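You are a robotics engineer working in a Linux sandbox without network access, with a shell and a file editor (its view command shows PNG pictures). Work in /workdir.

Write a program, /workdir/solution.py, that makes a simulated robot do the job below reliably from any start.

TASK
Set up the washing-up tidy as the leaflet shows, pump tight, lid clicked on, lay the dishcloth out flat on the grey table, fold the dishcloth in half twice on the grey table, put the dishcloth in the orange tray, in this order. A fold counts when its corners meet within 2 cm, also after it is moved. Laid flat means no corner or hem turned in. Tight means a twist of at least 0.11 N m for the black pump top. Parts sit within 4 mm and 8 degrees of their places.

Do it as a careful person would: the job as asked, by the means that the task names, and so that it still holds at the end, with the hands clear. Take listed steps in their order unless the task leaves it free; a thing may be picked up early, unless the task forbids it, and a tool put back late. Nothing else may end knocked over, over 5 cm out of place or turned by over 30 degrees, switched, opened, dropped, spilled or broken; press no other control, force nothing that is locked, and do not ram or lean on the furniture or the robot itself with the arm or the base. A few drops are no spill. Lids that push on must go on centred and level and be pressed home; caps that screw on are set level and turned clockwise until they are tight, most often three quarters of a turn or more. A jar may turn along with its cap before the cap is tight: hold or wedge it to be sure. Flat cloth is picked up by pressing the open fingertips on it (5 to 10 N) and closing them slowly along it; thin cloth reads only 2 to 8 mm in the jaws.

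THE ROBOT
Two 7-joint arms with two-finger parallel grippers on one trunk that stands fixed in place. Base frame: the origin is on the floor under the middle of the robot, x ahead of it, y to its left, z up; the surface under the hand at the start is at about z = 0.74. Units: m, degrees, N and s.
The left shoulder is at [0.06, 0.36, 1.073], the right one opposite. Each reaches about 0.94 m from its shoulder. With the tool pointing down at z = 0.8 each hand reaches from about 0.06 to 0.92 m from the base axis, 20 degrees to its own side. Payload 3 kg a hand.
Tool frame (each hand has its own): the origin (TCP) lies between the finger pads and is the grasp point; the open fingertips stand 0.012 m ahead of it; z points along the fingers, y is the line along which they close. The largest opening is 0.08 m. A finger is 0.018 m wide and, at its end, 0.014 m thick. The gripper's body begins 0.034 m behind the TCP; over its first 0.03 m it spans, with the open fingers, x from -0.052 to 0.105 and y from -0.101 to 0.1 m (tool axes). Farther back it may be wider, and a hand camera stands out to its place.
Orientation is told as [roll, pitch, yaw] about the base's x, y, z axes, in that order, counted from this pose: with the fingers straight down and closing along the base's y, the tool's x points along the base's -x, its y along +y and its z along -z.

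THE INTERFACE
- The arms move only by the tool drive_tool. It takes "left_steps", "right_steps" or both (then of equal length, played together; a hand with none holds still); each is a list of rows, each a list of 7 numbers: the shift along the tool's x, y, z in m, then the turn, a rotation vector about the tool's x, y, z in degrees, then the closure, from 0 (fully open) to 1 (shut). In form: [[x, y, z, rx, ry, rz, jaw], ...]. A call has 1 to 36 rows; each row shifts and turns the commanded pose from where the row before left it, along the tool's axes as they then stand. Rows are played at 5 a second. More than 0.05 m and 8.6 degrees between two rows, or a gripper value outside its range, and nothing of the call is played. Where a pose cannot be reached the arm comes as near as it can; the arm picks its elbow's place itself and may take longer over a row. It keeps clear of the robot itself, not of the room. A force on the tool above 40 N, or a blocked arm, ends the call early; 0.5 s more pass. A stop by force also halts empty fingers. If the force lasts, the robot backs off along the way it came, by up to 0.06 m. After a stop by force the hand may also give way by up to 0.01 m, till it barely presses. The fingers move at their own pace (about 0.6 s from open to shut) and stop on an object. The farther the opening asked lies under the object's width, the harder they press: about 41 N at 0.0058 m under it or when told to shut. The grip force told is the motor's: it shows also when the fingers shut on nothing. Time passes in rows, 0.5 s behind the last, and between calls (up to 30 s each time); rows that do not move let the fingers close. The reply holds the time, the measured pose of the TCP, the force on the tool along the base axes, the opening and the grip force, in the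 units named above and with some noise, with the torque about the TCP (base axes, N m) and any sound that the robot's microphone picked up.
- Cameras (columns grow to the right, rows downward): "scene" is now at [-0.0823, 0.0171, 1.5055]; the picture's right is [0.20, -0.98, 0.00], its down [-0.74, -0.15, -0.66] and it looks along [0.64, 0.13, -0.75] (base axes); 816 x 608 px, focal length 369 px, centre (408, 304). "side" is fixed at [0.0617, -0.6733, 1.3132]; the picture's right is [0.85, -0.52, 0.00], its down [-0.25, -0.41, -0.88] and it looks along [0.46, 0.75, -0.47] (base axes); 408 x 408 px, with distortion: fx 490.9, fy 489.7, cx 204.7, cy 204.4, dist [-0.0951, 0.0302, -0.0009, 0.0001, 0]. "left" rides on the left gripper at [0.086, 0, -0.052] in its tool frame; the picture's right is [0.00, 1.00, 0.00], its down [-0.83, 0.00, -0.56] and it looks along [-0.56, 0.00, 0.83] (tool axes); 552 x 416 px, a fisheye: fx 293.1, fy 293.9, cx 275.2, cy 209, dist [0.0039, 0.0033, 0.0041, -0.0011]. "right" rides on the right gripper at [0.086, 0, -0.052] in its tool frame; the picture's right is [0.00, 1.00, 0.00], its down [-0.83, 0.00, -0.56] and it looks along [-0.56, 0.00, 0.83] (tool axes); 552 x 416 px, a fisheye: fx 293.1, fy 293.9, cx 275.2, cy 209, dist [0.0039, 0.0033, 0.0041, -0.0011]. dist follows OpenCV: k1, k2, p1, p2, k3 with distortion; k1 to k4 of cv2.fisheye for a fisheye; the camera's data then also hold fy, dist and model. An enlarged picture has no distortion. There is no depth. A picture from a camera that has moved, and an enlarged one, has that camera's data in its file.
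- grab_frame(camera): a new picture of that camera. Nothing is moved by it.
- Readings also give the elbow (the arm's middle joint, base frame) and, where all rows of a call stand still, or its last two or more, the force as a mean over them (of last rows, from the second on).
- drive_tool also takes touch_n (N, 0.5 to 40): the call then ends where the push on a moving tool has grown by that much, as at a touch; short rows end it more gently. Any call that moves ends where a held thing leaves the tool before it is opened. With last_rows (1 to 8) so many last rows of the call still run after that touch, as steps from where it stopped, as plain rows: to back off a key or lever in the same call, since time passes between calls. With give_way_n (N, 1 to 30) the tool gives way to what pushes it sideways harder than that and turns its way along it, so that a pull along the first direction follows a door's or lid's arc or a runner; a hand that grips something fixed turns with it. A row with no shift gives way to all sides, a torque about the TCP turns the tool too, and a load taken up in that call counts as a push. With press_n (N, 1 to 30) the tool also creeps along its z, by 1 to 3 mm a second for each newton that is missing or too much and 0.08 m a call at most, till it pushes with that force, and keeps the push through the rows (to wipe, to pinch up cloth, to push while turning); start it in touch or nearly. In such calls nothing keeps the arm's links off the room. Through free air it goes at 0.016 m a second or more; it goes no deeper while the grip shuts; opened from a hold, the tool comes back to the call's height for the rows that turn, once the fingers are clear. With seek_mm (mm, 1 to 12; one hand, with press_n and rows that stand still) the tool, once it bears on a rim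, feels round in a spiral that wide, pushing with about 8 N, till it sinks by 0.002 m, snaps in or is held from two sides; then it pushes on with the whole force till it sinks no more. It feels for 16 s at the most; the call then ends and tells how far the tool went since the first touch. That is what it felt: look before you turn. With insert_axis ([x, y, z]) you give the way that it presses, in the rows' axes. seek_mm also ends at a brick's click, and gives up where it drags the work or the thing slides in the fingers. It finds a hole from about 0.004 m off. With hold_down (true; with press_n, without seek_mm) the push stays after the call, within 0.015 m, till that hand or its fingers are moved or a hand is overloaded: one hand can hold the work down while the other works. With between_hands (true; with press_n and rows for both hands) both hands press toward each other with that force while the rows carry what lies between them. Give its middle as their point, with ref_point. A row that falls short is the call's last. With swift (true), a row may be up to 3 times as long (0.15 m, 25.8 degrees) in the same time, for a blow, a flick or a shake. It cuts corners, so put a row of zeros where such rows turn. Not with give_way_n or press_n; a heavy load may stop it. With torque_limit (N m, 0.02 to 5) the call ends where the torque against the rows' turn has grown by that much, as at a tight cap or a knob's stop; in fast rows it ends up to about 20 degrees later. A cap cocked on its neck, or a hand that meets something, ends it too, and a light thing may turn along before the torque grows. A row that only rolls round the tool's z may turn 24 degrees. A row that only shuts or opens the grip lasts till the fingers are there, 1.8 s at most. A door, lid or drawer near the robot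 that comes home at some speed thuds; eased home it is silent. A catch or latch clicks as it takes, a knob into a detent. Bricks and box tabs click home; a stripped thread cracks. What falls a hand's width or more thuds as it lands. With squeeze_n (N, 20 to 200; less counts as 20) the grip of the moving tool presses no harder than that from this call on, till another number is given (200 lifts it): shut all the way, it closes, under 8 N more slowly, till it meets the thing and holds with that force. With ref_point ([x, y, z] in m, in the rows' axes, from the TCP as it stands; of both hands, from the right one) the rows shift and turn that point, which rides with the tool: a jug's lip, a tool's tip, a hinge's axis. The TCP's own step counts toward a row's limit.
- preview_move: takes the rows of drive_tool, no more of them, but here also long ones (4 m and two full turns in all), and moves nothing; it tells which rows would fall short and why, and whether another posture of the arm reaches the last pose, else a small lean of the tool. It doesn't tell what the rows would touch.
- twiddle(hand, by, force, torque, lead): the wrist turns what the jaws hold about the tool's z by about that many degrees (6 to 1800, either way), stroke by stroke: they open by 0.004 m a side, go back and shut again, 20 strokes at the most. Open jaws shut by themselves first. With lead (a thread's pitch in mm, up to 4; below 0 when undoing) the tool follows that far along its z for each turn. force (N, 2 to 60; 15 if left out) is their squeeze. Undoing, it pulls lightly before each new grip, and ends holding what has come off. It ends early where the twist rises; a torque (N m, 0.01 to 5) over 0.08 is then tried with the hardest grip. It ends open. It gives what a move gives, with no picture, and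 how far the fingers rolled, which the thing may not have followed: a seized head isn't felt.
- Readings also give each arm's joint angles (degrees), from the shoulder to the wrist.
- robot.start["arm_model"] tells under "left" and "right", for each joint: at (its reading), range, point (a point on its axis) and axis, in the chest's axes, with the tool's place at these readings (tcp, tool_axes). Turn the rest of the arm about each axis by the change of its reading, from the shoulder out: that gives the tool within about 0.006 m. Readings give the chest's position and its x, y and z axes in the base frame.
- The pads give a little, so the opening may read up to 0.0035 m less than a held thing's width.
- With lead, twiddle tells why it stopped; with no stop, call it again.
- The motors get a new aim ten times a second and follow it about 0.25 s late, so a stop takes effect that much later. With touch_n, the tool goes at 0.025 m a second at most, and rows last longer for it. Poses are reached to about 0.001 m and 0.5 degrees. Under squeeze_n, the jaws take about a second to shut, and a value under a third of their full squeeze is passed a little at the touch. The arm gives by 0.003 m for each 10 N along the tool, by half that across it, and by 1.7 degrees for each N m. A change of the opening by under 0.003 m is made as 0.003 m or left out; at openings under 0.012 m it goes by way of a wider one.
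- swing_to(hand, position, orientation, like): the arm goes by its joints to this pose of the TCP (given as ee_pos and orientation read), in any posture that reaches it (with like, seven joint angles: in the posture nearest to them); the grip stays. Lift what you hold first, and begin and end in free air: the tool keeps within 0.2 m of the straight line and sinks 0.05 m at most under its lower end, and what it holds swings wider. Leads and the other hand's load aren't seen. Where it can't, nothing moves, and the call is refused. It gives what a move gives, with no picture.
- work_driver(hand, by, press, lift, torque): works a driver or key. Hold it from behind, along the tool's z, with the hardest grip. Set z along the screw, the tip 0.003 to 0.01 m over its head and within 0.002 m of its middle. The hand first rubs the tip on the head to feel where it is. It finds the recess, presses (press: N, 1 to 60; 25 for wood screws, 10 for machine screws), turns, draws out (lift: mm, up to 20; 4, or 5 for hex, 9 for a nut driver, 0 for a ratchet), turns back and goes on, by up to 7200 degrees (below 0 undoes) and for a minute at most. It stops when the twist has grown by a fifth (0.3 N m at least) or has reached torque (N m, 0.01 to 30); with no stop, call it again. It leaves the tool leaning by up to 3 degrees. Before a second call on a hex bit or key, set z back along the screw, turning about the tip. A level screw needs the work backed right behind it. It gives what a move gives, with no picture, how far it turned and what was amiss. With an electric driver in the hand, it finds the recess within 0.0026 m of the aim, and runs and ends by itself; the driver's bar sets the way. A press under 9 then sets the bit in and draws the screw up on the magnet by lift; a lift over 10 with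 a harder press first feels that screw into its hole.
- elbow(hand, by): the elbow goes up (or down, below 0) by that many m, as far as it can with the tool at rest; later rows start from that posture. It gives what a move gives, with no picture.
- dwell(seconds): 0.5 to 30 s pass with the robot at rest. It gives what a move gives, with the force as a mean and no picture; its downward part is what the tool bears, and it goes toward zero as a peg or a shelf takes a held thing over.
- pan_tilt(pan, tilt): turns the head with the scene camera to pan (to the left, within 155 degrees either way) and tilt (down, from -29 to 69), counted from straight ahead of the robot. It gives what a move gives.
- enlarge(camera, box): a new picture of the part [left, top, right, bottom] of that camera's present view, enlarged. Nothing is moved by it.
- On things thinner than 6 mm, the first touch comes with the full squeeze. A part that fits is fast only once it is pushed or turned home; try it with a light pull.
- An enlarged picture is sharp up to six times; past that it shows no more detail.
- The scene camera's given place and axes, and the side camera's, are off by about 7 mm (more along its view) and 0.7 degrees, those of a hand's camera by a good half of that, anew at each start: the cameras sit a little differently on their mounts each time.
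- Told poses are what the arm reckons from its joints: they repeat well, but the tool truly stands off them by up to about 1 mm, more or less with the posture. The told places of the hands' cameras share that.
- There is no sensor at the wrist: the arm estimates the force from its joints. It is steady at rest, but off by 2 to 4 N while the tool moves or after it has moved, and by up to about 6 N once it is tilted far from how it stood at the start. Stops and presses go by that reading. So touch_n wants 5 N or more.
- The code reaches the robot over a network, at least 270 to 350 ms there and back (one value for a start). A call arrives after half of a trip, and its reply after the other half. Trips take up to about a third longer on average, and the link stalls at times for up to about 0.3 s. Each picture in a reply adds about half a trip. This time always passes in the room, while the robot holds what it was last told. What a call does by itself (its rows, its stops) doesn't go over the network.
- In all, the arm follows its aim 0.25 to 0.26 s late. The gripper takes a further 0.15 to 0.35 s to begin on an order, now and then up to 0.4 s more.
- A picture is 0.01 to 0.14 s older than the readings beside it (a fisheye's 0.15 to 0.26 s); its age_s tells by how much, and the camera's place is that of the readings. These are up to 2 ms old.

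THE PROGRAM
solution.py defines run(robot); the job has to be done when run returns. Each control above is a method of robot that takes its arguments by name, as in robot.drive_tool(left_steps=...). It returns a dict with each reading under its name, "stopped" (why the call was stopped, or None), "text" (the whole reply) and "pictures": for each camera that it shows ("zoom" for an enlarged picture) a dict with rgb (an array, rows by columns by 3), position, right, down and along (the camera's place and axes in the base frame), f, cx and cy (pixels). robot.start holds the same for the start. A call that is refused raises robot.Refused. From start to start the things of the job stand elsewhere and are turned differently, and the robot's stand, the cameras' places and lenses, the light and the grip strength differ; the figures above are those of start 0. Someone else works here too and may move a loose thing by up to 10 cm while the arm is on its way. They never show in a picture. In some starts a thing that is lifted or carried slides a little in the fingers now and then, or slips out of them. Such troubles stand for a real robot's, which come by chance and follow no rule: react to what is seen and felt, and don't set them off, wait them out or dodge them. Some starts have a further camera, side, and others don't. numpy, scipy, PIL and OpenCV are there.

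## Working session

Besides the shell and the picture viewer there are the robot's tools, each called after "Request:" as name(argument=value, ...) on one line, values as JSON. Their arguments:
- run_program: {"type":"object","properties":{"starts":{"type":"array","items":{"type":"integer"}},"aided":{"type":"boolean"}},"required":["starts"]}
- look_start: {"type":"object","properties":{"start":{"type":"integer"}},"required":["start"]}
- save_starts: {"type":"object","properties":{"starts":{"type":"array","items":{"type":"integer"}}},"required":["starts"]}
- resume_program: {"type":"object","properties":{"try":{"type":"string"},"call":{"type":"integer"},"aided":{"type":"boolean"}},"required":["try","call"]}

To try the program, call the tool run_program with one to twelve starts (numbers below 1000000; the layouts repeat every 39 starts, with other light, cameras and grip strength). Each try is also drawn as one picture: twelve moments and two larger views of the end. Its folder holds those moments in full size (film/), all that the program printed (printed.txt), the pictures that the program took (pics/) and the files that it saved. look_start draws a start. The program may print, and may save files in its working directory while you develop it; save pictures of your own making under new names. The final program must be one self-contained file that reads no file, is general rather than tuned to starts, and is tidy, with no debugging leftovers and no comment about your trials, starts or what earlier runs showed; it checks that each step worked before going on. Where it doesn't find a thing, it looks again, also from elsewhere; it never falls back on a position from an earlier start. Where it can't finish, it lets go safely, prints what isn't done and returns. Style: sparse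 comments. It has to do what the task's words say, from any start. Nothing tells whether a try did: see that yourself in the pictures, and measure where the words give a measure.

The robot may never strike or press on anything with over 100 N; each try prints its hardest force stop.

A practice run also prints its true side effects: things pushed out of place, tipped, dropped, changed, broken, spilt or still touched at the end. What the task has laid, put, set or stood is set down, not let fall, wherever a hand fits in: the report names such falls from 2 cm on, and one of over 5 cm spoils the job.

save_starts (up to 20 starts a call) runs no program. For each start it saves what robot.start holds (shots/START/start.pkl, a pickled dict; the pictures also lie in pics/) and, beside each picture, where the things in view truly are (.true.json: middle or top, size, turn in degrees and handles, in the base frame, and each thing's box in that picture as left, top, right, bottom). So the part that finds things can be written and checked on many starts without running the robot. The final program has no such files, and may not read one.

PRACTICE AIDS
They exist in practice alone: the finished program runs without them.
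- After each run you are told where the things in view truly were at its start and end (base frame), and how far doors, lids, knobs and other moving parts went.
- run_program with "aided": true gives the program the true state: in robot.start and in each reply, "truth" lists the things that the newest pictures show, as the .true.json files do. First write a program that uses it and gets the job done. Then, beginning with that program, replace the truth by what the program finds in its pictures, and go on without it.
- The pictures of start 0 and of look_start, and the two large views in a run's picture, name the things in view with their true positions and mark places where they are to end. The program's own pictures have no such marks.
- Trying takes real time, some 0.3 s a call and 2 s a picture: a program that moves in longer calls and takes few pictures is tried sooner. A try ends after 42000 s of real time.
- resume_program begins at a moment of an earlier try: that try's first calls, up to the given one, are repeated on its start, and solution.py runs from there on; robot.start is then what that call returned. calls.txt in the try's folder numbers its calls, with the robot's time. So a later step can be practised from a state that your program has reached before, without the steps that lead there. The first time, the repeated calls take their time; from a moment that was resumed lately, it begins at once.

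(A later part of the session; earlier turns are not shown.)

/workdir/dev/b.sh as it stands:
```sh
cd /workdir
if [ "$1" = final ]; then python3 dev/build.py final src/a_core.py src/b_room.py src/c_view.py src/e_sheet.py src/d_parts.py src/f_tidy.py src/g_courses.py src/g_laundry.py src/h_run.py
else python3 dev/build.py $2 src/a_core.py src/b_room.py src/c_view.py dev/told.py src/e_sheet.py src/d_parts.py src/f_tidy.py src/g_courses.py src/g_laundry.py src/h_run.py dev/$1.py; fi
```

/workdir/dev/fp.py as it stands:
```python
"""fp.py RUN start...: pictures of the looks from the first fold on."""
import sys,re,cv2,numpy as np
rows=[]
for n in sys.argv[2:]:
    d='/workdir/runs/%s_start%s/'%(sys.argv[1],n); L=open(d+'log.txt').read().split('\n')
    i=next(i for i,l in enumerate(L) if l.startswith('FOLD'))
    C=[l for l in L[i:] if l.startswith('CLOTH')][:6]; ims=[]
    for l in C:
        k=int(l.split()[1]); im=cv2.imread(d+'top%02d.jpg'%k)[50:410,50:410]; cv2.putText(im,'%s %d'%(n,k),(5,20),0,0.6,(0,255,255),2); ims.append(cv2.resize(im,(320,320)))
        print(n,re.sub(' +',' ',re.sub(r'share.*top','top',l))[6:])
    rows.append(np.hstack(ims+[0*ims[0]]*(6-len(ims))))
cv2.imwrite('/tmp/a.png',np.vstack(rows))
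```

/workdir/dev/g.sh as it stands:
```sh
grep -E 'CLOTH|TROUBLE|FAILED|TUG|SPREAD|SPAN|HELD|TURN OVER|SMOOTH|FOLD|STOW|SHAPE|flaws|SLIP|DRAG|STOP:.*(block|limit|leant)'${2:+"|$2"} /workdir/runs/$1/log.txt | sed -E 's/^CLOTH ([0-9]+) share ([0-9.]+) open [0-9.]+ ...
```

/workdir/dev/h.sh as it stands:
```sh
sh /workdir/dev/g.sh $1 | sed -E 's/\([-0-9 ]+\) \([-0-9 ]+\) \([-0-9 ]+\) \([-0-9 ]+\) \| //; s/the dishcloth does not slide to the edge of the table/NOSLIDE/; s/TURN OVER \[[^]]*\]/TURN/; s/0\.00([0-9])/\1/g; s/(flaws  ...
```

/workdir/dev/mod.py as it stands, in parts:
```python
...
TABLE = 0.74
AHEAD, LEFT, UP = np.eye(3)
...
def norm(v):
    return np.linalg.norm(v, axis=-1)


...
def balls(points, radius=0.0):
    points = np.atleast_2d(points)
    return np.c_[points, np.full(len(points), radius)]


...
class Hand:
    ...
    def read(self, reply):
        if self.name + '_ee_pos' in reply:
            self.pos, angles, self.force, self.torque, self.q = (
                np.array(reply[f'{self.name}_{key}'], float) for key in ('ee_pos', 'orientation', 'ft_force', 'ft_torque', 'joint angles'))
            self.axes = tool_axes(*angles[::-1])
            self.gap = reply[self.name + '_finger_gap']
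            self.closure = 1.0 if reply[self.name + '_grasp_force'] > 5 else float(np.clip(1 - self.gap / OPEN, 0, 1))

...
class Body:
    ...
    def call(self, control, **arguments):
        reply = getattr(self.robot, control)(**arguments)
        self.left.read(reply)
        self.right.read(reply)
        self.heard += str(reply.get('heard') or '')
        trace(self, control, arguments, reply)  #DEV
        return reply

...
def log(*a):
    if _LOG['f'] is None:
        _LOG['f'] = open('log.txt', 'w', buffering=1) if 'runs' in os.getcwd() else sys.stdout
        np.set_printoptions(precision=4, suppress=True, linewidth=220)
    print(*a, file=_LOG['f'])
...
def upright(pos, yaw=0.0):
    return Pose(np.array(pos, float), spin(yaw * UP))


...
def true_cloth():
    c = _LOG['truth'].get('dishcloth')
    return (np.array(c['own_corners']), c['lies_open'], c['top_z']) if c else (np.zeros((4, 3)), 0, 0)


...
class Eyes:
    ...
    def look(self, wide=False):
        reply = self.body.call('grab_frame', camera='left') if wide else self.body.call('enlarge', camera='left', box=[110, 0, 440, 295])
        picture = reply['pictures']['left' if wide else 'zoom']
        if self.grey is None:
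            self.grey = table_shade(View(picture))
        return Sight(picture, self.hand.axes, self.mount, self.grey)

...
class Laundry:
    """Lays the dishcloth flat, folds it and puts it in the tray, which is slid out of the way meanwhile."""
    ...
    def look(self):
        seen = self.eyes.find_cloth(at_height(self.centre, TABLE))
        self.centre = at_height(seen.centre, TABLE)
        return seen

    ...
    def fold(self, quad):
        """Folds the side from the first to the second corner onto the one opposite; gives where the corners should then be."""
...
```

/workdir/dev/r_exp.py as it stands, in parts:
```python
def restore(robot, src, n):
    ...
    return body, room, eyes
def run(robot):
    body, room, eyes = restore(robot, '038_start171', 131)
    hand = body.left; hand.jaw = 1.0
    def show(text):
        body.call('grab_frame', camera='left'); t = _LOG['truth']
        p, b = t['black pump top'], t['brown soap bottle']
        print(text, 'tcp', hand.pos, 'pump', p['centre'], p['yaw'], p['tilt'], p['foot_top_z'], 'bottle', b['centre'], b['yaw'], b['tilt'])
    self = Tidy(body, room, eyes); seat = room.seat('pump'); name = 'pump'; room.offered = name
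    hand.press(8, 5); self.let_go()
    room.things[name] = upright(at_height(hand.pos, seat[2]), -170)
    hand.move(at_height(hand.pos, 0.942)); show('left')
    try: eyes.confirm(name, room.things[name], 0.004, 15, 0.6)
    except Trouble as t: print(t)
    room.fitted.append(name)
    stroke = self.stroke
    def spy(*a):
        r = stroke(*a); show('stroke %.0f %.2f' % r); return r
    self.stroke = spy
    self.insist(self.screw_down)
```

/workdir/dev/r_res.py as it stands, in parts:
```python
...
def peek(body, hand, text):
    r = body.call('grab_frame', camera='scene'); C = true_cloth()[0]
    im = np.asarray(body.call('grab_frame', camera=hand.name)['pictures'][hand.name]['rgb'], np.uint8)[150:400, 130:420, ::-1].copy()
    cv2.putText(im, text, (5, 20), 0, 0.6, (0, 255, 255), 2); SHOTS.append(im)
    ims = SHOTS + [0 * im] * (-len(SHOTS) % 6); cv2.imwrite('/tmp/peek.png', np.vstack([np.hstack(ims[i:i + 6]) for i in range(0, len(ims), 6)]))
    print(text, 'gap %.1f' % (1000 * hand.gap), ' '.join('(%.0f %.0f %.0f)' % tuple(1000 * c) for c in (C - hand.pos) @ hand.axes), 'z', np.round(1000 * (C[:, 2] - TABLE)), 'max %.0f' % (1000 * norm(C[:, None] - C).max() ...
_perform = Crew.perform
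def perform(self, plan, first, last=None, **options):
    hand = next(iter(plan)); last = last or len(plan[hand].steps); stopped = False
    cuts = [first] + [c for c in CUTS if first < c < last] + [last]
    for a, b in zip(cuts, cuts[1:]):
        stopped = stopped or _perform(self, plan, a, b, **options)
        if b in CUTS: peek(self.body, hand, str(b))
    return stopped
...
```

```bash
cd /workdir; grep -E "SEEN|TROUBLE|twist|spout" runs/040_start171/log.txt | cut -c1-170; python3 dev/fp.py 038 168
```

```text
   SEEN pump fit 1.32 at [0.6609 0.354  0.786 ] yaw -164 moved [0.8 0. ] err [-3.3  1.6] true yaw -72 tilt 13 foot 0.789
   SEEN pump fit 0.85 at [0.6589 0.3541 0.786 ] yaw -163 moved [-1.2  0.1] err [-5.3  1.7] true yaw -72 tilt 13 foot 0.789
   SEEN base fit 0.86 at [0.6575 0.4218 0.74  ] yaw 93 moved [-0.5  0.1] err [-0.5 -0.2] true yaw 93 tilt 0 foot 0.740
   stroke late 20 turn 70 force 1 twist 0.15 z 0.8474
   stroke late 0 turn 90 force 3 twist -0.05 z 0.8499
   stroke late 0 turn 90 force 4 twist 0.04 z 0.8506
   stroke late 0 turn 90 force 5 twist 0.08 z 0.8503
   stroke late 0 turn 90 force 7 twist -0.04 z 0.8515
   stroke late 0 turn 90 force 4 twist 0.03 z 0.8511
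   stroke late 0 turn 90 force 18 twist 0.12 z 0.8502
   stroke late 0 turn 90 force 18 twist 0.26 z 0.8498
   stroke late 0 turn 45 force 16 twist 0.14 z 0.8441
   stroke late 45 turn 45 force 0 twist 0.05 z 0.8523
   twist 0.09
   stroke late 0 turn 45 force 23 twist 0.21 z 0.8422
   stroke late 0 turn 45 force -0 twist 0.03 z 0.8525
   twist 0.18
   SEEN pump fit 1.18 at [0.659 0.353 0.782] yaw 49 moved [-1.1 -1. ] err [-0.4 -0.7] true yaw 138 tilt 0 foot 0.782
   SEEN base fit 0.82 at [0.6568 0.4235 0.74  ] yaw 92 moved [-0.7  1.7] err [-0.2 -0.5] true yaw 92 tilt 0 foot 0.740
   spout off 46
   stroke late 0 turn 32 force -1 twist -0.11 z 0.8524
   SEEN pump fit 1.13 at [0.6596 0.3536 0.782 ] yaw 20 moved [-0.5 -0.4] err [-0.4 -0.4] true yaw 105 tilt 0 foot 0.782
   SEEN base fit 0.80 at [0.6566 0.4234 0.74  ] yaw 92 moved [-0.2 -0.2] err [-0.4 -0.6] true yaw 92 tilt 0 foot 0.740
   spout off 18
   stroke late 15 turn 18 force -2 twist -0.02 z 0.8521
   SEEN pump fit 1.11 at [0.6598 0.3531 0.782 ] yaw 3 moved [-0.3 -0.9] err [ 0.3 -0.4] true yaw 88 tilt 0 foot 0.782
   SEEN base fit 0.80 at [0.6567 0.4233 0.74  ] yaw 92 moved [ 0.1 -0.1] err [-0.3 -0.7] true yaw 92 tilt 0 foot 0.740
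   spout off 1
168 12 top 7 (423 110 -12) (421 -159 -7) (754 -155 1) (751 119 4) | 269 333 274 329 max 432 
168 13 top 14 (750 118 11) (768 -142 4) (745 -162 1) (752 116 1) | 261 31 278 10 max 280 
168 14 top 14 (426 63 10) (689 64 5) (707 40 1) (430 67 0) | 263 30 278 11 max 282 
168 15 top 24 (708 63 1) (696 63 2) (710 38 1) (694 70 6) | 12 29 36 16 max 36 
168 16 top 22 (423 31 -8) (426 23 0) (435 50 1) (423 17 3) | 12 28 35 18 max 35 
168 17 top 22 (417 30 -11) (421 24 -1) (428 51 0) (415 16 3) | 12 28 37 20 max 37 
```

View /tmp/a.png

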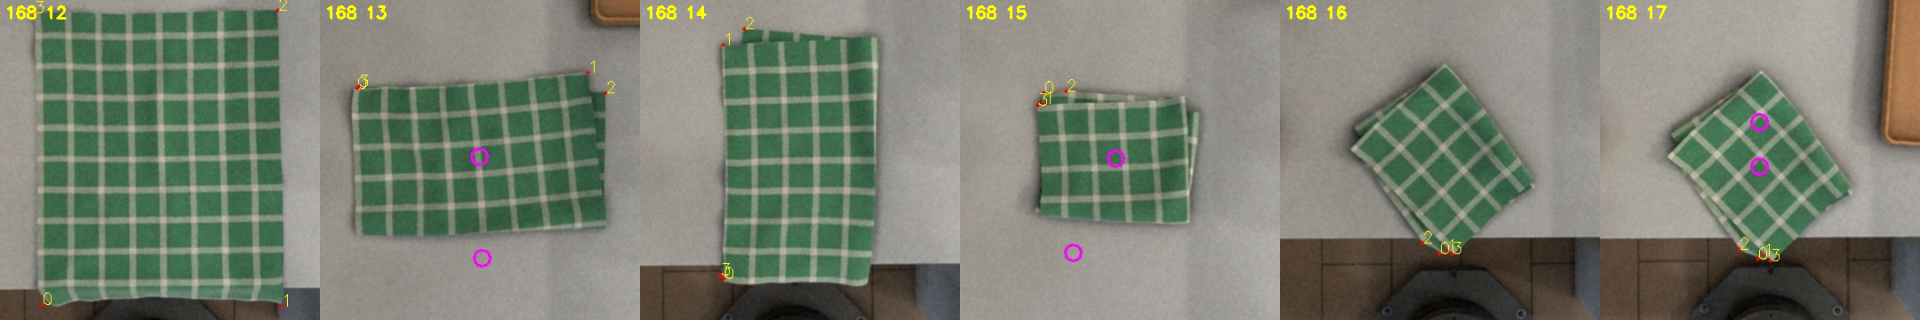

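```bash
cd /workdir; sh dev/h.sh 038_start168 | cut -c1-190 | head -70; python3 dev/s2.py 038 | cut -c1-200
```

```text
(+3) C3 0.21 h79 91 31 178 96 TUG 0.15 0.37 
C4 0.22 h70 86 51 184 96 TUG 0.19 0.29 
C5 0.25 h53 105 108 190 90 SPREAD toward [0.17, 0.21] nip 0 HELD [25, 3] SPAN 0.325 25 3 
C6 0.55 h27 259 305 227 328 SPREAD toward [0.08, 0.35] nip 0 HELD [23, 0.0106] !! the grip has missed 
C7 0.54 h27 264 315 215 324 SPREAD toward [0.24, 0.35] nip 1 HELD [21, 64] SPAN 0.215 21 23 
C8 0.92 h31 228 308 278 305 TURN 0.33 
C9 0.92 h31 227 309 277 307 HELD [18, 18] 
C10 1.02 h8 268 335 273 333 SMOOTH 
C11 1.02 h6 271 336 274 333 flaws [-0.32 0.97 0.81 0.71 0.72 0.53 0.54] FOLD 
C12 0.99 h7 269 333 274 329 HELD [18, 18] SMOOTH 
C13 0.53 h14 261 31 278 10 SHAPE [276 172 288 167.] errors [ 3 5 17 2.] FOLD 
C14 0.53 h14 263 30 278 11 HELD [28, 25] SMOOTH 
C15 0.27 h24 12 29 36 16 SHAPE [162 139 188 142.] errors [-8 2 15 -3.] STOW 
C16 0.27 h22 12 28 35 18 HELD [3] !! the grip has missed 
(+1) C18 0.27 h21 14 28 38 18 STOW 
C19 0.27 h21 13 28 38 21 HELD [3] !! the grip has missed 
(+1) C21 0.28 h21 14 28 39 18 STOW 
C22 0.28 h20 14 27 39 21 HELD [28] !! the grip has missed 
(+1) C24 0.28 h20 14 28 40 18 !! the dishcloth cannot be gripped 
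(+1) C26 0.28 h20 14 28 40 18 SPREAD away [0.08, 0.32] nip 0 SLIP HELD [8, 46] !! the grip has missed 
C27 0.26 h29 10 21 38 14 TUG 0.29 0.18 
C28 0.27 h28 9 22 38 15 TUG 0.25 0.29 
C29 0.27 h28 16 22 39 20 SPREAD away [0.27, 0.32] nip 1 HELD [35, 18] !! the two grips are too close along the cloth 
C30 0.28 h22 10 23 54 35 TUG 0.28 0.27 
C31 0.29 h22 10 22 53 34 TUG 0.27 0.28 
C32 0.29 h22 11 21 50 33 SPREAD away [0.24, 0.19] nip 2 HELD [64, 0.0] !! the grip has missed 
C33 0.29 h27 15 27 60 37 TUG 0.21 0.19 
C34 0.29 h19 15 28 58 35 SPREAD away [0.30, 0.28] nip 0 HELD [16, 39] !! the two grips are too close along the cloth 
C35 0.23 h44 36 30 29 30 TUG 0.32 0.24 
C36 0.24 h38 38 30 25 28 TUG 0.29 0.29 SPREAD toward [0.29, 0.27] nip 1 HELD [21, 85] !! the two grips are too close along the cloth 
C37 0.27 h31 35 29 38 46 SPREAD away [0.10, 0.12] nip 2 HELD [39, 46] SPAN 0.205 39 39 
C38 0.27 h43 147 42 62 70 TUG 0.34 0.33 
C39 0.33 h32 167 36 120 67 TUG 0.26 0.12 
C40 0.35 h30 179 38 116 76 SPREAD toward [0.12, 0.26] nip 0 HELD [41, 18] !! the two grips are too close along the cloth 
C41 0.33 h32 168 44 70 70 TUG 0.26 0.27 
C42 0.35 h26 175 43 80 66 TUG 0.27 0.27 
C43 0.35 h26 174 43 80 66 SPREAD toward [0.33, 0.27] nip 1 HELD [46, 37] SPAN 0.237 25 18 
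C44 0.42 h34 143 103 157 50 TUG 0.28 0.09 
C45 0.43 h35 144 111 155 56 TUG 0.25 0.09 SPREAD toward [0.09, 0.25] nip 0 HELD [28, 0.0106] !! the grip has missed 
C46 0.42 h42 139 113 143 60 TUG 0.29 0.26 SPREAD toward [0.26, 0.29] nip 1 HELD [48, 46] !! the two grips are too close along the cloth 
(+1) C48 0.47 h42 140 139 143 67 SPREAD away [0.17, 0.22] nip 0 SLIP HELD [28, 3] !! the two grips are too close along the cloth 
C49 0.52 h29 218 117 146 176 SPREAD toward [0.27, 0.18] nip 1 HELD [0.0101, 0.0] !! the grip has missed 
C50 0.52 h27 219 114 151 173 SPREAD away [0.17, 0.16] nip 2 HELD [28, 28] !! the two grips are too close along the cloth 
C51 0.51 h23 200 148 162 171 SPREAD toward [0.23, 0.30] nip 0 HELD [62, 25] SPAN 0.296 25 25 
C52 0.69 h17 270 324 263 182 TURN 0.33 
C53 0.69 h15 269 321 265 181 HELD [18, 18] 
C54 1.00 h16 264 324 270 328 SMOOTH 
C55 1.00 h14 268 326 269 329 flaws [0.02 0.68 0.91 0.58 0.85 0.51 0.58] FOLD FAILED cap 
038_start157 F1 L[-7 3 0] R[0 4 4] t25,25 | F2 [0 0 3] t12,25 max 8
038_start158 F1 L[-6 2 3] R[-3 3 2] t25,25 | F2 [ 2 -4 4] t12,25 max 12
038_start159 F1 L[ 3 -1 1] R[-1 -1 4] t25,25 | F2 [ 3 -2 4] t12,25 max 8
038_start161 F1 L[2 2 3] R[5 2 3] t25,25 | F2 [3 0 4] t25,25 max 9
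038_start162 F1 L[-1 -2 8] R[1 3 0] t0,25 | F2 [-2 0 4] t25,25 max 8
038_start164 F1 L[ 0 -6 4] R[-1 1 5] t25,25 | F2 [-1 2 6] t25,0 max 13
038_start166 F1 L[-5 -1 1] R[1 3 3] t25,25 | F2 [ 1 -2 4] t12,25 max 11
038_start167 F1 L[-2 0 1] R[ 0 -1 5] t25,25 | F2 [0 2 4] t12,25 max 7
038_start168 F1 L[-2 2 10] R[23 20 3] t12,12 | F2 [-2 16 2] t25,25 max 36
038_start173 F1 L[-2 1 0] R[-2 0 3] t25,25 | F2 [-6 4 2] t12,25 max 10
```

```bash
cd /workdir; cat > dev/s3.py <<'E'
import re,glob,numpy as np,sys
rows={0:[],1:[],2:[]}
for f in sorted(glob.glob('/workdir/runs/0[2-9]*_start*/log.txt')):
    if int(f.split('/')[3][:3])<int(sys.argv[1]): continue
    last=None;k=0;prev=None
    for l in open(f):
        if l.startswith('CLOTH'): last=l
        if l.startswith(('FOLD','STOW')): prev=l.split()[0]
        m=re.search(r'SHAPE sides \[(.*?)\] errors \[(.*?)\].*fill ([\d.]+)',l)
        if m:
            s,e=(np.array(x.split(),float) for x in m.groups()[:2]); d=list(map(float,re.search(r'\| (\d+) (\d+) (\d+) (\d+) max (\d+)',last).groups()))
            k=2 if prev=='STOW' else 0 if s.max()>230 else 1
            true=max(sorted(d[:4])[:2]) if k==0 else d[4]
            rows[k].append((true,np.abs(e).max(),e,float(m.group(3)),f.split('/')[3]))
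for k,r in rows.items():
    print('stage',k,len(r),'err pct',np.percentile([x[1] for x in r],[50,80,95]),'true pct',np.percentile([x[0] for x in r],[50,80,95]))
    for x in sorted(r,key=lambda x:-x[0]):
        if x[0]>13 or x[1]>8: print('  ',x[0],x[2],x[3],x[4])
E
python3 dev/s3.py 28
```

```text
stage 0 51 err pct [ 5.  7. 11.] true pct [ 8. 12. 22.]
   31.0 [ 3. -1.  4. -1.] 1.01 030_start93
   31.0 [ 3.  5. 17.  2.] 1.01 038_start168
   25.0 [13.  7. -6.  8.] 1.01 028_start12
   19.0 [2. 0. 8. 2.] 1.01 030_start88
   17.0 [8. 0. 1. 3.] 1.01 028_start12
   16.0 [ 4. -2.  9.  2.] 1.01 035_start1054
   15.0 [ 5.  0.  3. -2.] 1.01 029_start53
   14.0 [ 3.  0.  3. -0.] 1.01 029_start46
   14.0 [2. 0. 5. 0.] 1.01 035_start1063
   8.0 [ 4.  2. 11. -1.] 1.01 028_start14
   8.0 [10. -1. 11. -1.] 1.01 031_start90
   6.0 [4. 1. 9. 2.] 1.01 038_start161
stage 1 50 err pct [ 6.    7.   12.55] true pct [11.  21.8 78.9]
   132.0 [ 2.  2. -1. -3.] 1.02 028_start14
   129.0 [ 17.  36.   2. -36.] 1.01 028_start19
   114.0 [ 4. -2. -2.  1.] 1.02 028_start4
   36.0 [-8.  2. 15. -3.] 1.0 038_start168
   32.0 [ 7. -1.  4.  4.] 1.01 028_start4
   31.0 [ 1. -2. -3.  3.] 1.02 028_start14
   29.0 [ 3. -2.  5.  2.] 1.01 028_start12
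   28.0 [ 7. -6. -2. -2.] 1.01 030_start88
   28.0 [ 4. -6.  2. -0.] 1.02 035_start1063
   25.0 [ 6. -7. 13.  7.] 1.0 035_start1054
   21.0 [-2. -0. -2. -1.] 1.02 037_start1055
   19.0 [ 4.  3.  1. -6.] 1.02 030_start91
   17.0 [ 8.  2.  0. -2.] 1.01 028_start11
   17.0 [ 6. -1.  2.  5.] 1.01 029_start46
   17.0 [ 1. -1.  1.  3.] 1.01 035_start1061
   16.0 [10. -1. -4.  1.] 1.01 028_start2
   15.0 [ 4.  4. 12. -1.] 1.01 030_start96
   15.0 [ 2.  2.  4. -1.] 1.01 035_start1060
   14.0 [ 5. -7.  3.  5.] 1.01 029_start58
   14.0 [ 5.  6.  4. -3.] 1.02 030_start93
   14.0 [4. 1. 6. 1.] 1.01 031_start90
   11.0 [ 3.  4. 11.  0.] 1.01 035_start1059
stage 2 43 err pct [4. 5. 7.] true pct [13. 20. 30.]
   216.0 [ 41. -29.  72.   8.] 0.97 028_start4
   212.0 [ 38. -12.  76.  12.] 0.95 028_start14
   30.0 [-1. -1. -1.  2.] 1.01 028_start14
   30.0 [ 1. -4. -3.  4.] 1.01 028_start4
   29.0 [-0. -2. -2.  2.] 1.01 028_start12
   27.0 [-2. -2. -5. -1.] 1.0 035_start1054
   24.0 [-2. -5.  3.  4.] 1.01 030_start88
   23.0 [-5. -5.  3. -0.] 1.02 035_start1063
   20.0 [-2. -3.  1.  5.] 1.01 029_start46
   20.0 [-3.  0. -1. -1.] 1.02 035_start1055
   19.0 [-4.  1. -2. -2.] 1.02 031_start118
   18.0 [-0. -2. -3.  0.] 1.01 031_start90
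   18.0 [-1. -3.  1.  5.] 1.0 035_start1061
   18.0 [-3. -2. -2. -1.] 1.01 035_start1064
   17.0 [-0.  1.  2. -4.] 1.01 030_start91
   17.0 [-2. -0. -3. -4.] 1.01 035_start1060
   17.0 [-0. -4. -3.  3.] 1.01 038_start164
   16.0 [-4. -2.  0. -1.] 1.01 028_start11
   15.0 [-5. -5.  2. -1.] 1.02 028_start2
```

```bash
cd /workdir; awk '/^CLOTH 12 /,/^CLOTH 14 /' runs/038_start168/log.txt | cut -c1-260 | head -40
```

```text
CLOTH 12 share 0.99 open 0.98 top 7 (423  110 -12) (421 -159 -7) (754 -155  1) (751  119  4) | 269 333 274 329 max 432 
   offer off [0. 0.] y 1 true - seen [[2.0, -4.0, -12.0], [-0.0, 4.0, -7.0]]
   PLAN both 5.6 (-90, (0, -11), 12) (90, (0, 0), 12) apart 0.076
  #395 t888.2 drive[1]  L[0.6013,0.0359,1.1294] o[0.0,22.0,74.9] F[1.3,-0.7,0.5] T[0.25,0.16,-0.2] g0.0777 R[0.4,-0.4798,1.1004] o[0.0,0.2,0.1] F[0.3,0.0,-0.9] T[-0.01,-0.01,-0.09] g0.0777  
  #396 t891.5 swing  L[0.3997,0.3599,1.0999] o[0.2,0.2,-0.1] F[1.7,-2.3,0.8] T[0.43,0.22,-0.08] g0.0777  
  #397 t893.6 swing  R[0.4184,-0.2988,1.0141] o[-40.5,-0.2,32.1] F[1.5,-2.0,2.2] T[0.3,0.16,-0.21] g0.0777  
  #398 t896.5 swing  R[0.438,-0.1783,0.867] o[-35.0,-0.2,89.8] F[0.4,-0.7,1.0] T[0.08,-0.07,0.02] g0.0777  
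  #399 t900.2 swing  L[0.4379,0.1291,0.8671] o[35.0,0.1,-90.1] F[0.2,0.1,0.4] T[0.19,0.09,0.0] g0.0777  
  #400 t902.0 drive[5]  L[0.438,0.0889,0.7972] o[35.1,0.1,-90.0] F[-0.6,-0.4,0.2] T[0.14,0.01,-0.18] g0.0777 R[0.4379,-0.1373,0.7967] o[-35.0,-0.1,90.2] F[1.7,-0.2,1.8] T[-0.04,0.16,-0.11] g0.0777  
  #401 t904.3 drive[3] {'touch_n': 10} L[0.4385,0.089,0.7615] o[35.0,0.1,-90.0] F[-0.8,1.3,1.7] T[-0.05,0.16,-0.21] g0.0777 R[0.4379,-0.1377,0.7615] o[-35.0,-0.1,90.1] F[1.4,0.0,2.6] T[0.0,0.11,-0.04] g0.0777  
  #402 t906.5 drive[6] {'touch_n': 10} L[0.4609,0.0894,0.7452] o[35.0,0.1,-90.0] F[-0.5,0.2,-0.7] T[-0.03,0.09,-0.18] g0.0777 R[0.461,-0.1385,0.7455] o[-34.9,-0.1,90.1] F[1.7,-0.4,1.3] T[0.03,0.04,-0.04] g0.0777  
  #403 t910.3 drive[15]  L[0.4359,0.0889,0.7633] o[35.0,0.0,-90.0] F[0.6,1.0,1.1] T[0.05,0.21,-0.1] g0.0018 R[0.4357,-0.1384,0.7642] o[-35.0,-0.2,90.2] F[1.8,0.4,2.1] T[-0.08,0.24,-0.13] g0.0018  
   HELD [0.0018, 0.0018]
  #404 t918.9 drive[35]  L[0.7688,0.1181,0.8476] o[-3.5,-10.7,-89.4] F[1.3,-1.4,-0.2] T[0.21,0.18,-0.17] g0.0219 R[0.7732,-0.153,0.8481] o[3.5,-0.1,90.2] F[0.5,-1.1,-0.8] T[0.2,-0.04,-0.05] g0.0219  
SMOOTH
  #405 t922.6 swing  R[0.3995,-0.4805,1.1002] o[0.3,-0.1,0.0] F[1.0,-0.1,-0.9] T[0.06,0.01,-0.1] g0.0219  
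  #406 t924.9 swing  L[0.6174,-0.0504,1.1302] o[0.2,22.2,-149.8] F[1.6,-0.9,0.1] T[0.25,0.22,-0.23] g0.0219  
  #407 t-1.0 enlar {'camera': 'left', 'box': [110, 0, 440, 295]}   {'1.20 times; it has an f, cx and cy of its own': ''}
CLOTH 13 share 0.53 open 0.51 top 14 (750  118 11) (768 -142  4) (745 -162  1) (752  116  1) | 261 31 278 10 max 280 
   SHAPE sides [276. 172. 288. 167.] errors [ 3.  5. 17.  2.] moved [[-6.0, 1.0], [8.0, -1.0], [13.0, -8.0], [-4.0, 8.0]] fill 1.01
FOLD
   offer off [325.8 159.3] y 145 true - seen [[3.0, -6.0, 11.0], [170.0, 1.0, 11.0]]
SLIDE [ 0.673 -0.02 ] [ 0.559 -0.022] 87
   PLAN left 0.2 120
  #408 t927.4 drive[1]  L[0.6178,-0.0504,1.1297] o[0.1,22.2,-150.1] F[1.0,-1.6,1.1] T[0.36,0.15,-0.17] g0.0697  
  #409 t929.2 swing  L[0.673,-0.0208,0.8439] o[0.1,-0.1,-150.0] F[1.6,-1.4,0.7] T[0.3,0.16,-0.12] g0.0697  
  #410 t930.8 drive[4]  L[0.6735,-0.0204,0.7742] o[0.1,0.0,-150.0] F[0.1,0.0,0.4] T[0.11,0.0,0.07] g0.0697  
  #411 t932.8 drive[6]  L[0.6732,-0.0203,0.7542] o[0.0,0.0,-150.0] F[-1.6,-1.3,5.9] T[0.27,0.01,-0.16] g0.0697  
  #412 t937.1 drive[17]  L[0.5589,-0.0218,0.8089] o[0.0,0.0,-62.7] F[0.1,-2.1,-0.5] T[0.33,0.1,-0.18] g0.0697  
  #413 t939.2 swing  L[0.5164,-0.065,1.1293] o[0.0,22.1,-135.1] F[-0.1,-1.7,-1.3] T[0.24,-0.02,-0.14] g0.0697  
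  #414 t-1.0 enlar {'camera': 'left', 'box': [110, 0, 440, 295]}   {'1.20 times; it has an f, cx and cy of its own': ''}
CLOTH 14 share 0.53 open 0.52 top 14 (426   63 10) (689   64  5) (707   40  1) (430   67  0) | 263 30 278 11 max 282 
```

```bash
cd /workdir; sed -n '1,27p' dev/r_res.py > dev/r_exp.py; tail -3 dev/r_exp.py; cat >> dev/r_exp.py <<'E'
E
python3 - <<'E'
s=open('/workdir/dev/r_res.py').read()
s=s[:s.index('def run(robot)')]
s=s.replace("""print(text, 'gap %.1f' % (1000 * hand.gap), ' '.join('(%.0f %.0f %.0f)' % tuple(1000 * c) for c in (C - hand.pos) @ hand.axes), 'z', np.round(1000 * (C[:, 2] - TABLE)), 'max %.0f' % (1000 * norm(C[:, None] - C).max()))""",
"""print(text, 'gap %.1f' % (1000 * hand.gap), np.round(1000 * (hand.pos - TABLE * UP)), ' '.join('(%.0f %.0f %.0f)' % tuple(1000 * c) for c in C - TABLE * UP))""")
s=s.replace("hand = next(iter(plan));","hand = list(plan)[-1];")
s+='''def run(robot):
    body, room, eyes = restore(robot, '038_start168', 394)
    body.call('grab_frame', camera='scene'); C = true_cloth()[0]
    room.cloth = balls(C.mean(0), 0.02)
    w = Laundry(body, room, eyes); room.things['tray'] = upright((min(room.front + 0.55, 0.94), room.wall - 0.789, TABLE), 90)
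    quad = w.look().quad(); quad[:2, 0] = room.front - w.overhang
    w.fold(quad)
    C = true_cloth()[0]; print('end', np.round(1000 * (C - TABLE * UP)).tolist())
CUTS = [9, 10, 11, 12, 13, 14, 15, 16, 17, 18, 19]
'''
open('/workdir/dev/r_exp.py','w').write(s)
E
sh dev/b.sh r_exp
```

```text
        if b in CUTS: peek(self.body, hand, str(b))
    return stopped
Crew.perform = perform
```

Request:
resume_program(try="038_start168", call=394, aided=true)

```text
start 168: the program ran to its end; ended at 942 s after 44 calls; force stops 0; side effects: none; picture: runs/041_start168/film.png
truly, at the start (base frame, m): tidy base middle [0.853, 0.324, 0.751], turned -102.0 degrees; brown soap bottle middle [0.731, 0.196, 0.789], turned -6.0 degrees; brush dish middle [0.604, 0.437, 0.754], turned -142.0 degrees; steel tin middle [0.695, 0.278, 0.777], turned 84.0 degrees; round pot brush middle [0.512, 0.339, 0.772], turned 118.0 degrees; black pump top middle [0.479, 0.454, 0.754], turned 133.0 degrees; wooden tin lid middle [0.7, 0.418, 0.748], turned 18.0 degrees; dishcloth middle [0.739, 0.025, 0.761], its own corners [[0.711, 0.038, 0.741], [0.708, -0.05, 0.765], [0.737, -0.059, 0.76], [0.767, 0.116, 0.745]], 20% lying open; grey table top [0.798, 0.09, 0.74], turned -90.0 degrees; tray top [0.66, -0.208, 0.744], turned -94.0 degrees; pump block middle [0.561, 0.242, 0.768], turned -108.0 degrees; orange tray middle [0.66, -0.208, 0.751], turned -94.0 degrees
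truly, at the end (base frame, m): tidy base middle [0.853, 0.324, 0.751], turned -102.0 degrees; brown soap bottle middle [0.867, 0.392, 0.795], turned -170.0 degrees; brush dish middle [0.855, 0.324, 0.76], turned 158.0 degrees; steel tin middle [0.84, 0.256, 0.783], turned 34.0 degrees; round pot brush middle [0.856, 0.324, 0.782], turned 9.0 degrees; black pump top middle [0.859, 0.393, 0.827], turned -99.0 degrees; wooden tin lid middle [0.84, 0.256, 0.823], turned -2.0 degrees; dishcloth middle [0.673, -0.017, 0.743], its own corners [[0.751, 0.117, 0.752], [0.768, -0.138, 0.742], [0.746, -0.161, 0.741], [0.753, 0.116, 0.741]], 50% lying open; grey table top [0.798, 0.09, 0.74], turned -90.0 degrees; tray top [0.94, -0.24, 0.744], turned -90.0 degrees; orange tray middle [0.94, -0.24, 0.751], turned -90.0 degrees; pump block middle [0.561, 0.242, 0.768], turned -108.0 degrees; tidy leaflet middle [1.04, 0.264, 0.873], turned -89.0 degrees
9 gap 1.8 [ 436. -138.   24.] (429 107 33) (427 -132 37) (745 -162 1) (752 116 5)
10 gap 1.8 [ 468. -137.   85.] (462 108 94) (459 -131 98) (745 -162 1) (752 116 4)
11 gap 1.8 [ 532. -136.  128.] (526 109 137) (525 -130 142) (745 -162 1) (752 116 4)
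12 gap 1.8 [ 590. -136.  139.] (589 112 147) (590 -128 155) (745 -162 1) (752 116 4)
13 gap 1.8 [ 649. -135.  122.] (648 115 128) (651 -128 138) (745 -162 1) (752 116 4)
14 gap 1.8 [ 695. -133.   81.] (694 117 89) (698 -127 97) (745 -162 1) (752 116 4)
15 gap 1.8 [ 734. -132.   28.] (732 118 36) (737 -126 44) (746 -161 1) (752 116 4)
16 gap 13.8 [ 734. -133.   28.] (728 114 34) (733 -127 37) (746 -161 1) (752 116 4)
17 gap 21.9 [ 734. -133.   28.] (724 115 34) (732 -132 34) (746 -161 1) (752 116 4)
18 gap 21.9 [ 774. -133.   32.] (751 117 12) (768 -138 2) (746 -161 1) (753 116 1)
19 gap 21.9 [ 774. -153.  108.] (751 117 12) (768 -138 2) (746 -161 1) (753 116 1)
end [[751.0, 117.0, 12.0], [768.0, -138.0, 2.0], [746.0, -161.0, 1.0], [753.0, 116.0, 1.0]]
```

View /tmp/peek.png

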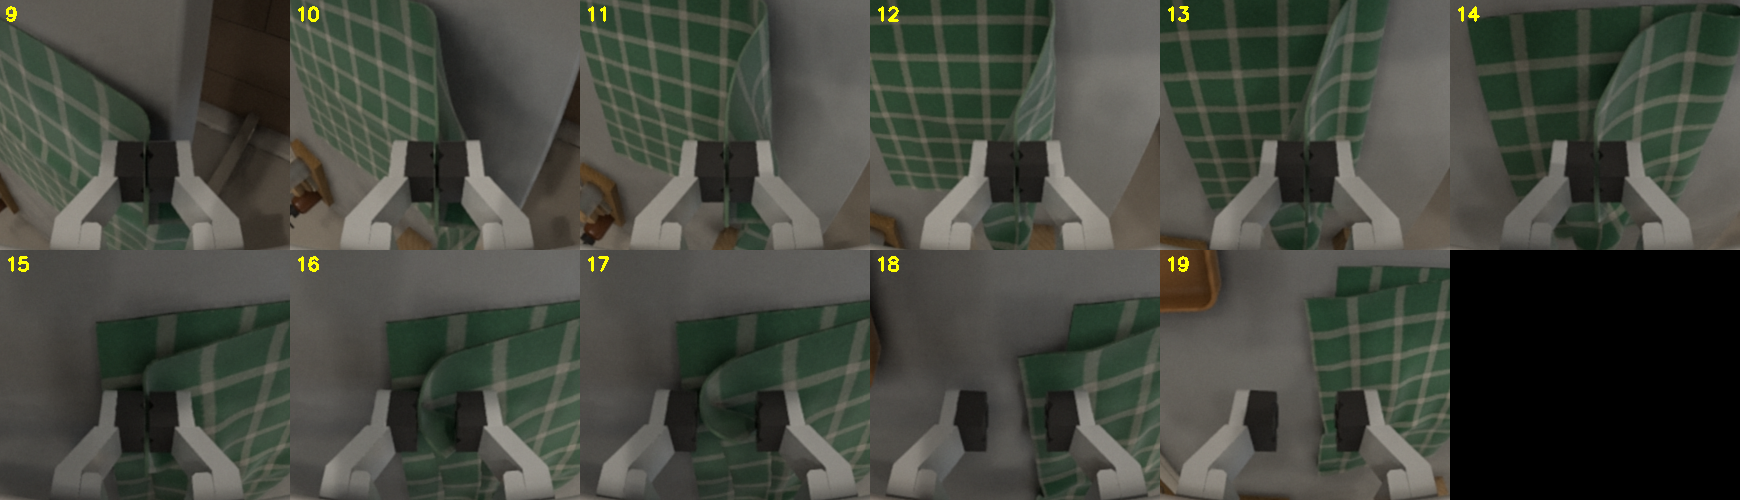

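```bash
cd /workdir; sed -i 's/^CUTS = .*/CUTS = [2, 3, 4, 5, 6, 7, 8, 9, 19]/' dev/r_exp.py; sh dev/b.sh r_exp
```

```text
(no output)
```

Request:
resume_program(try="038_start168", call=394, aided=true)

```text
start 168: the program ran to its end; ended at 937 s after 36 calls; force stops 0; side effects: none; picture: runs/042_start168/film.png
truly, at the start (base frame, m): tidy base middle [0.853, 0.324, 0.751], turned -102.0 degrees; brown soap bottle middle [0.731, 0.196, 0.789], turned -6.0 degrees; brush dish middle [0.604, 0.437, 0.754], turned -142.0 degrees; steel tin middle [0.695, 0.278, 0.777], turned 84.0 degrees; round pot brush middle [0.512, 0.339, 0.772], turned 118.0 degrees; black pump top middle [0.479, 0.454, 0.754], turned 133.0 degrees; wooden tin lid middle [0.7, 0.418, 0.748], turned 18.0 degrees; dishcloth middle [0.739, 0.025, 0.761], its own corners [[0.711, 0.038, 0.741], [0.708, -0.05, 0.765], [0.737, -0.059, 0.76], [0.767, 0.116, 0.745]], 20% lying open; grey table top [0.798, 0.09, 0.74], turned -90.0 degrees; tray top [0.66, -0.208, 0.744], turned -94.0 degrees; pump block middle [0.561, 0.242, 0.768], turned -108.0 degrees; orange tray middle [0.66, -0.208, 0.751], turned -94.0 degrees
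truly, at the end (base frame, m): tidy base middle [0.853, 0.324, 0.751], turned -102.0 degrees; brown soap bottle middle [0.867, 0.392, 0.795], turned -170.0 degrees; brush dish middle [0.855, 0.324, 0.76], turned 158.0 degrees; steel tin middle [0.84, 0.256, 0.783], turned 34.0 degrees; round pot brush middle [0.856, 0.324, 0.782], turned 9.0 degrees; black pump top middle [0.859, 0.393, 0.827], turned -99.0 degrees; wooden tin lid middle [0.84, 0.256, 0.823], turned -2.0 degrees; dishcloth middle [0.673, -0.017, 0.743], its own corners [[0.751, 0.117, 0.752], [0.766, -0.142, 0.744], [0.745, -0.161, 0.741], [0.754, 0.116, 0.741]], 51% lying open; grey table top [0.798, 0.09, 0.74], turned -90.0 degrees; tray top [0.94, -0.24, 0.744], turned -90.0 degrees; orange tray middle [0.94, -0.24, 0.751], turned -90.0 degrees; pump block middle [0.561, 0.242, 0.768], turned -108.0 degrees; tidy leaflet middle [1.04, 0.264, 0.873], turned -89.0 degrees
2 gap 77.7 [ 438. -138.   21.] (423 110 -12) (421 -159 -7) (754 -155 1) (751 119 4)
3 gap 77.7 [ 447. -137.    6.] (423 110 -12) (421 -159 -7) (754 -155 1) (751 119 4)
4 gap 77.7 [ 461. -138.    6.] (424 109 -11) (421 -159 -7) (754 -155 1) (751 119 4)
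5 gap 77.7 [ 461. -138.   22.] (422 102 -3) (418 -157 3) (754 -155 1) (751 119 4)
6 gap 77.7 [ 463. -138.   34.] (422 103 12) (421 -154 22) (754 -155 1) (751 119 4)
7 gap 59.8 [ 461. -138.   41.] (426 103 26) (432 -140 43) (754 -155 1) (751 119 4)
8 gap 13.8 [ 441. -138.   28.] (426 103 27) (430 -136 41) (754 -155 1) (751 119 4)
9 gap 1.8 [ 436. -138.   24.] (430 109 34) (427 -138 37) (745 -161 1) (752 117 4)
19 gap 21.9 [ 773. -153.  108.] (751 117 12) (766 -142 4) (745 -161 1) (754 116 1)
end [[751.0, 117.0, 12.0], [766.0, -142.0, 4.0], [745.0, -161.0, 1.0], [754.0, 116.0, 1.0]]
```

View /tmp/peek.png

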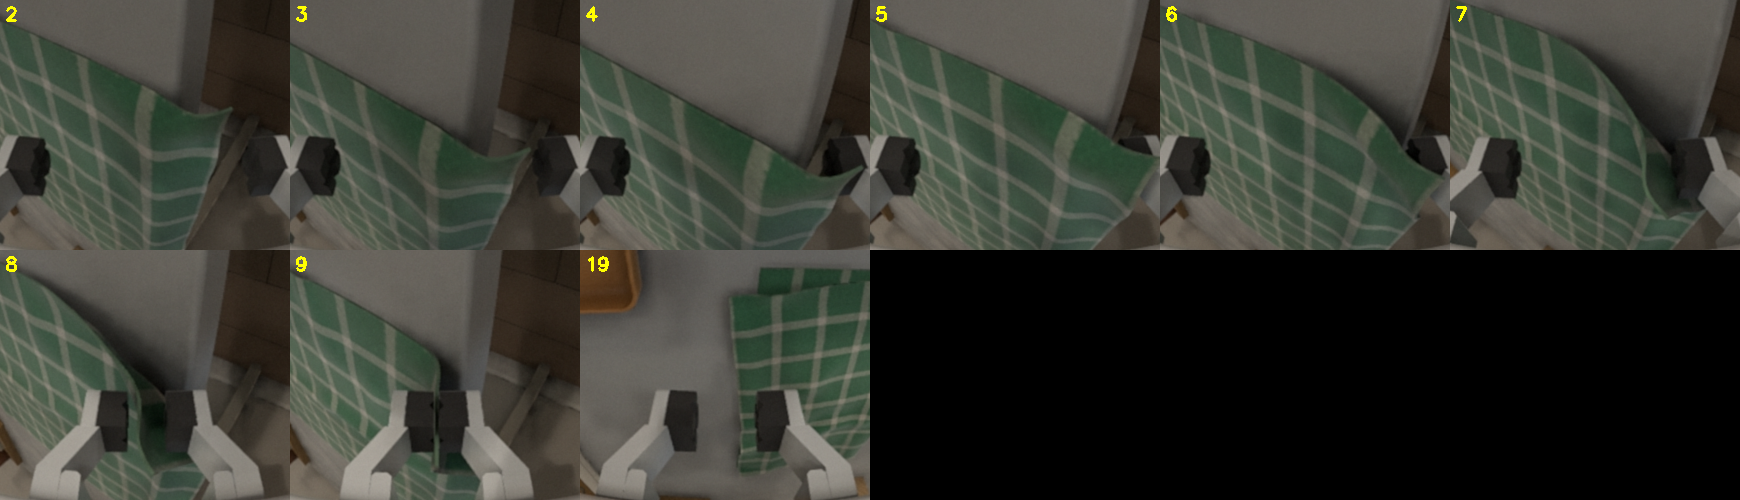

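```bash
cd /workdir; for r in 029 030 031 035; do python3 dev/s2.py $r | cut -c1-120; done; cat dev/s2.py
```

```text
029_start43 F1 L[-2 -7 2] R[-6 1 2] t25,25 | F2 [ 4 -4 2] t25,25 max 10
029_start44 F1 L[-5 -6 2] R[-4 0 4] t25,25 | F2 [-6 -2 4] t25,25 max 11
029_start46 F1 L[-4 -6 2] R[-7 -4 12] t25,25 | F2 [ 4 -8 6] t25,25 max 17
029_start48 F1 L[-6 -2 10] R[-2 4 4] t25,25 | F2 [ 0 -2 4] t25,25 max 9
029_start51 F1 L[-3 -1 5] R[-4 3 5] t0,12
029_start53 F1 L[-3 -3 1] R[-6 2 14] t25,25 | F2 [ 3 -2 3] t25,25 max 9
029_start54 F1 L[-11 -3 -2] R[-11 2 7] t25,25
029_start55 F1 L[ 0 -7 1] R[-8 -3 3] t25,25 | F2 [-2 -1 6] t25,25 max 9
029_start58 F1 L[-7 -5 9] R[-8 -1 8] t25,25 | F2 [ 2 -7 2] t25,25 max 14
030_start84 F1 L[ 1 -3 2] R[-3 -1 6] t25,25 | F2 [ 2 -4 3] t25,25 max 8
030_start88 F1 L[-15 2 11] R[-5 4 2] t25,25 | F2 [ 6 -15 4] t12,25 max 28
030_start91 F1 L[-2 -3 2] R[-2 7 9] t25,25 | F2 [-4 -2 7] t25,25 max 19
030_start93 F1 L[ 13 -28 0] R[-1 -4 4] t12,25 | F2 [-4 -8 6] t12,25 max 14
030_start96 F1 L[ 0 -3 2] R[-5 -4 1] t25,25 | F2 [ 4 -10 4] t12,25 max 15
031_start118 F1 L[1 0 2] R[ 1 -1 4] t25,25 | F2 [0 1 4] t12,25 max 6
031_start119 F1 L[ 0 -1 1] R[5 4 3] t25,25 | F2 [ 0 -1 3] t12,25 max 6
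031_start90 F1 L[-1 3 3] R[-8 -1 1] t0,12 | F2 [-4 6 3] t12,25 max 14
035_start1053 F1 L[-4 2 3] R[-2 4 2] t25,25 | F2 [1 0 2] t25,25 max 9
035_start1054 F1 L[-13 9 -4] R[1 6 4] t25,25 | F2 [0 4 2] t12,25 max 25
035_start1055 F1 L[-2 -3 4] R[1 0 2] t25,25 | F2 [ 0 -2 4] t12,25 max 7
035_start1056 F1 L[1 1 2] R[-1 0 2] t12,25 | F2 [ 2 -1 6] t12,25 max 9
035_start1057 F1 L[-2 0 2] R[-6 2 2] t25,25 | F2 [0 2 2] t25,25 max 7
035_start1058 F1 L[-3 4 0] R[1 1 6] t25,25 | F2 [-1 0 3] t25,25 max 10
035_start1059 F1 L[-1 -3 2] R[-1 1 8] t25,25 | F2 [-2 7 4] t25,25 max 11 | F1 L[-2 1 1] R[1 1 7] t25,25 | F2 [-6 0 4] t2
035_start1060 F1 L[ 0 -6 6] R[-2 5 2] t25,25 | F2 [-2 0 7] t25,25 max 15
035_start1061 F1 L[-7 2 0] R[-7 5 0] t25,25 | F2 [-3 -4 9] t0,25 max 17
035_start1062 F1 L[-2 -1 2] R[-1 1 2] t25,25 | F2 [ 1 -1 2] t25,25 max 6
035_start1063 F1 L[-13 2 5] R[-5 1 2] t25,25 | F2 [ 3 -14 6] t12,25 max 28
035_start1064 F1 L[-2 0 2] R[-1 -1 4] t25,25 | F2 [-2 1 4] t12,25 max 7
import re,glob,sys,numpy as np
np.set_printoptions(suppress=True,linewidth=200)
for f in sorted(glob.glob('/workdir/runs/0[23][0-9]_start*/log.txt')):
    if f.split('/')[3][:3] not in sys.argv[1:]: continue
    prev=None; out=[]; held=False; kind=None
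    for l in open(f):
        if l.startswith(('FOLD','STOW')): kind=l[:4]; held=False
        if l.startswith(('TROUBLE','TURN','SPREAD')): kind=None
        if 'PLAN both' in l: plan=re.findall(r'\), (\d+)\)',l)
        if 'HELD' in l: held=True
        if l.startswith('CLOTH'):
            C=np.array([list(map(float,g.split())) for g in re.findall(r'\(([-\d ]+)\)',l)])
            if kind=='FOLD' and held:
                o=np.argsort(prev[:,0]); near,far=o[:2],o[2:]
                if np.ptp(prev[:,1])>100:
                    near=near[np.argsort(-prev[near,1])]; far=far[np.argsort(-prev[far,1])]
                    out.append('F1 L%s R%s t%s'%((C[near[0]]-C[far[0]]).astype(int),(C[near[1]]-C[far[1]]).astype(int),','.join(plan)))
                else: out.append('F2 %s t%s max %.0f'%((C[near].mean(0)-C[far].mean(0)).round().astype(int),','.join(plan),np.linalg.norm(C[:,None]-C,axis=-1).max()))
                kind=None
            prev=C
    if out: print(f.split('/')[3],re.sub(' +',' ',' | '.join(out)))
```

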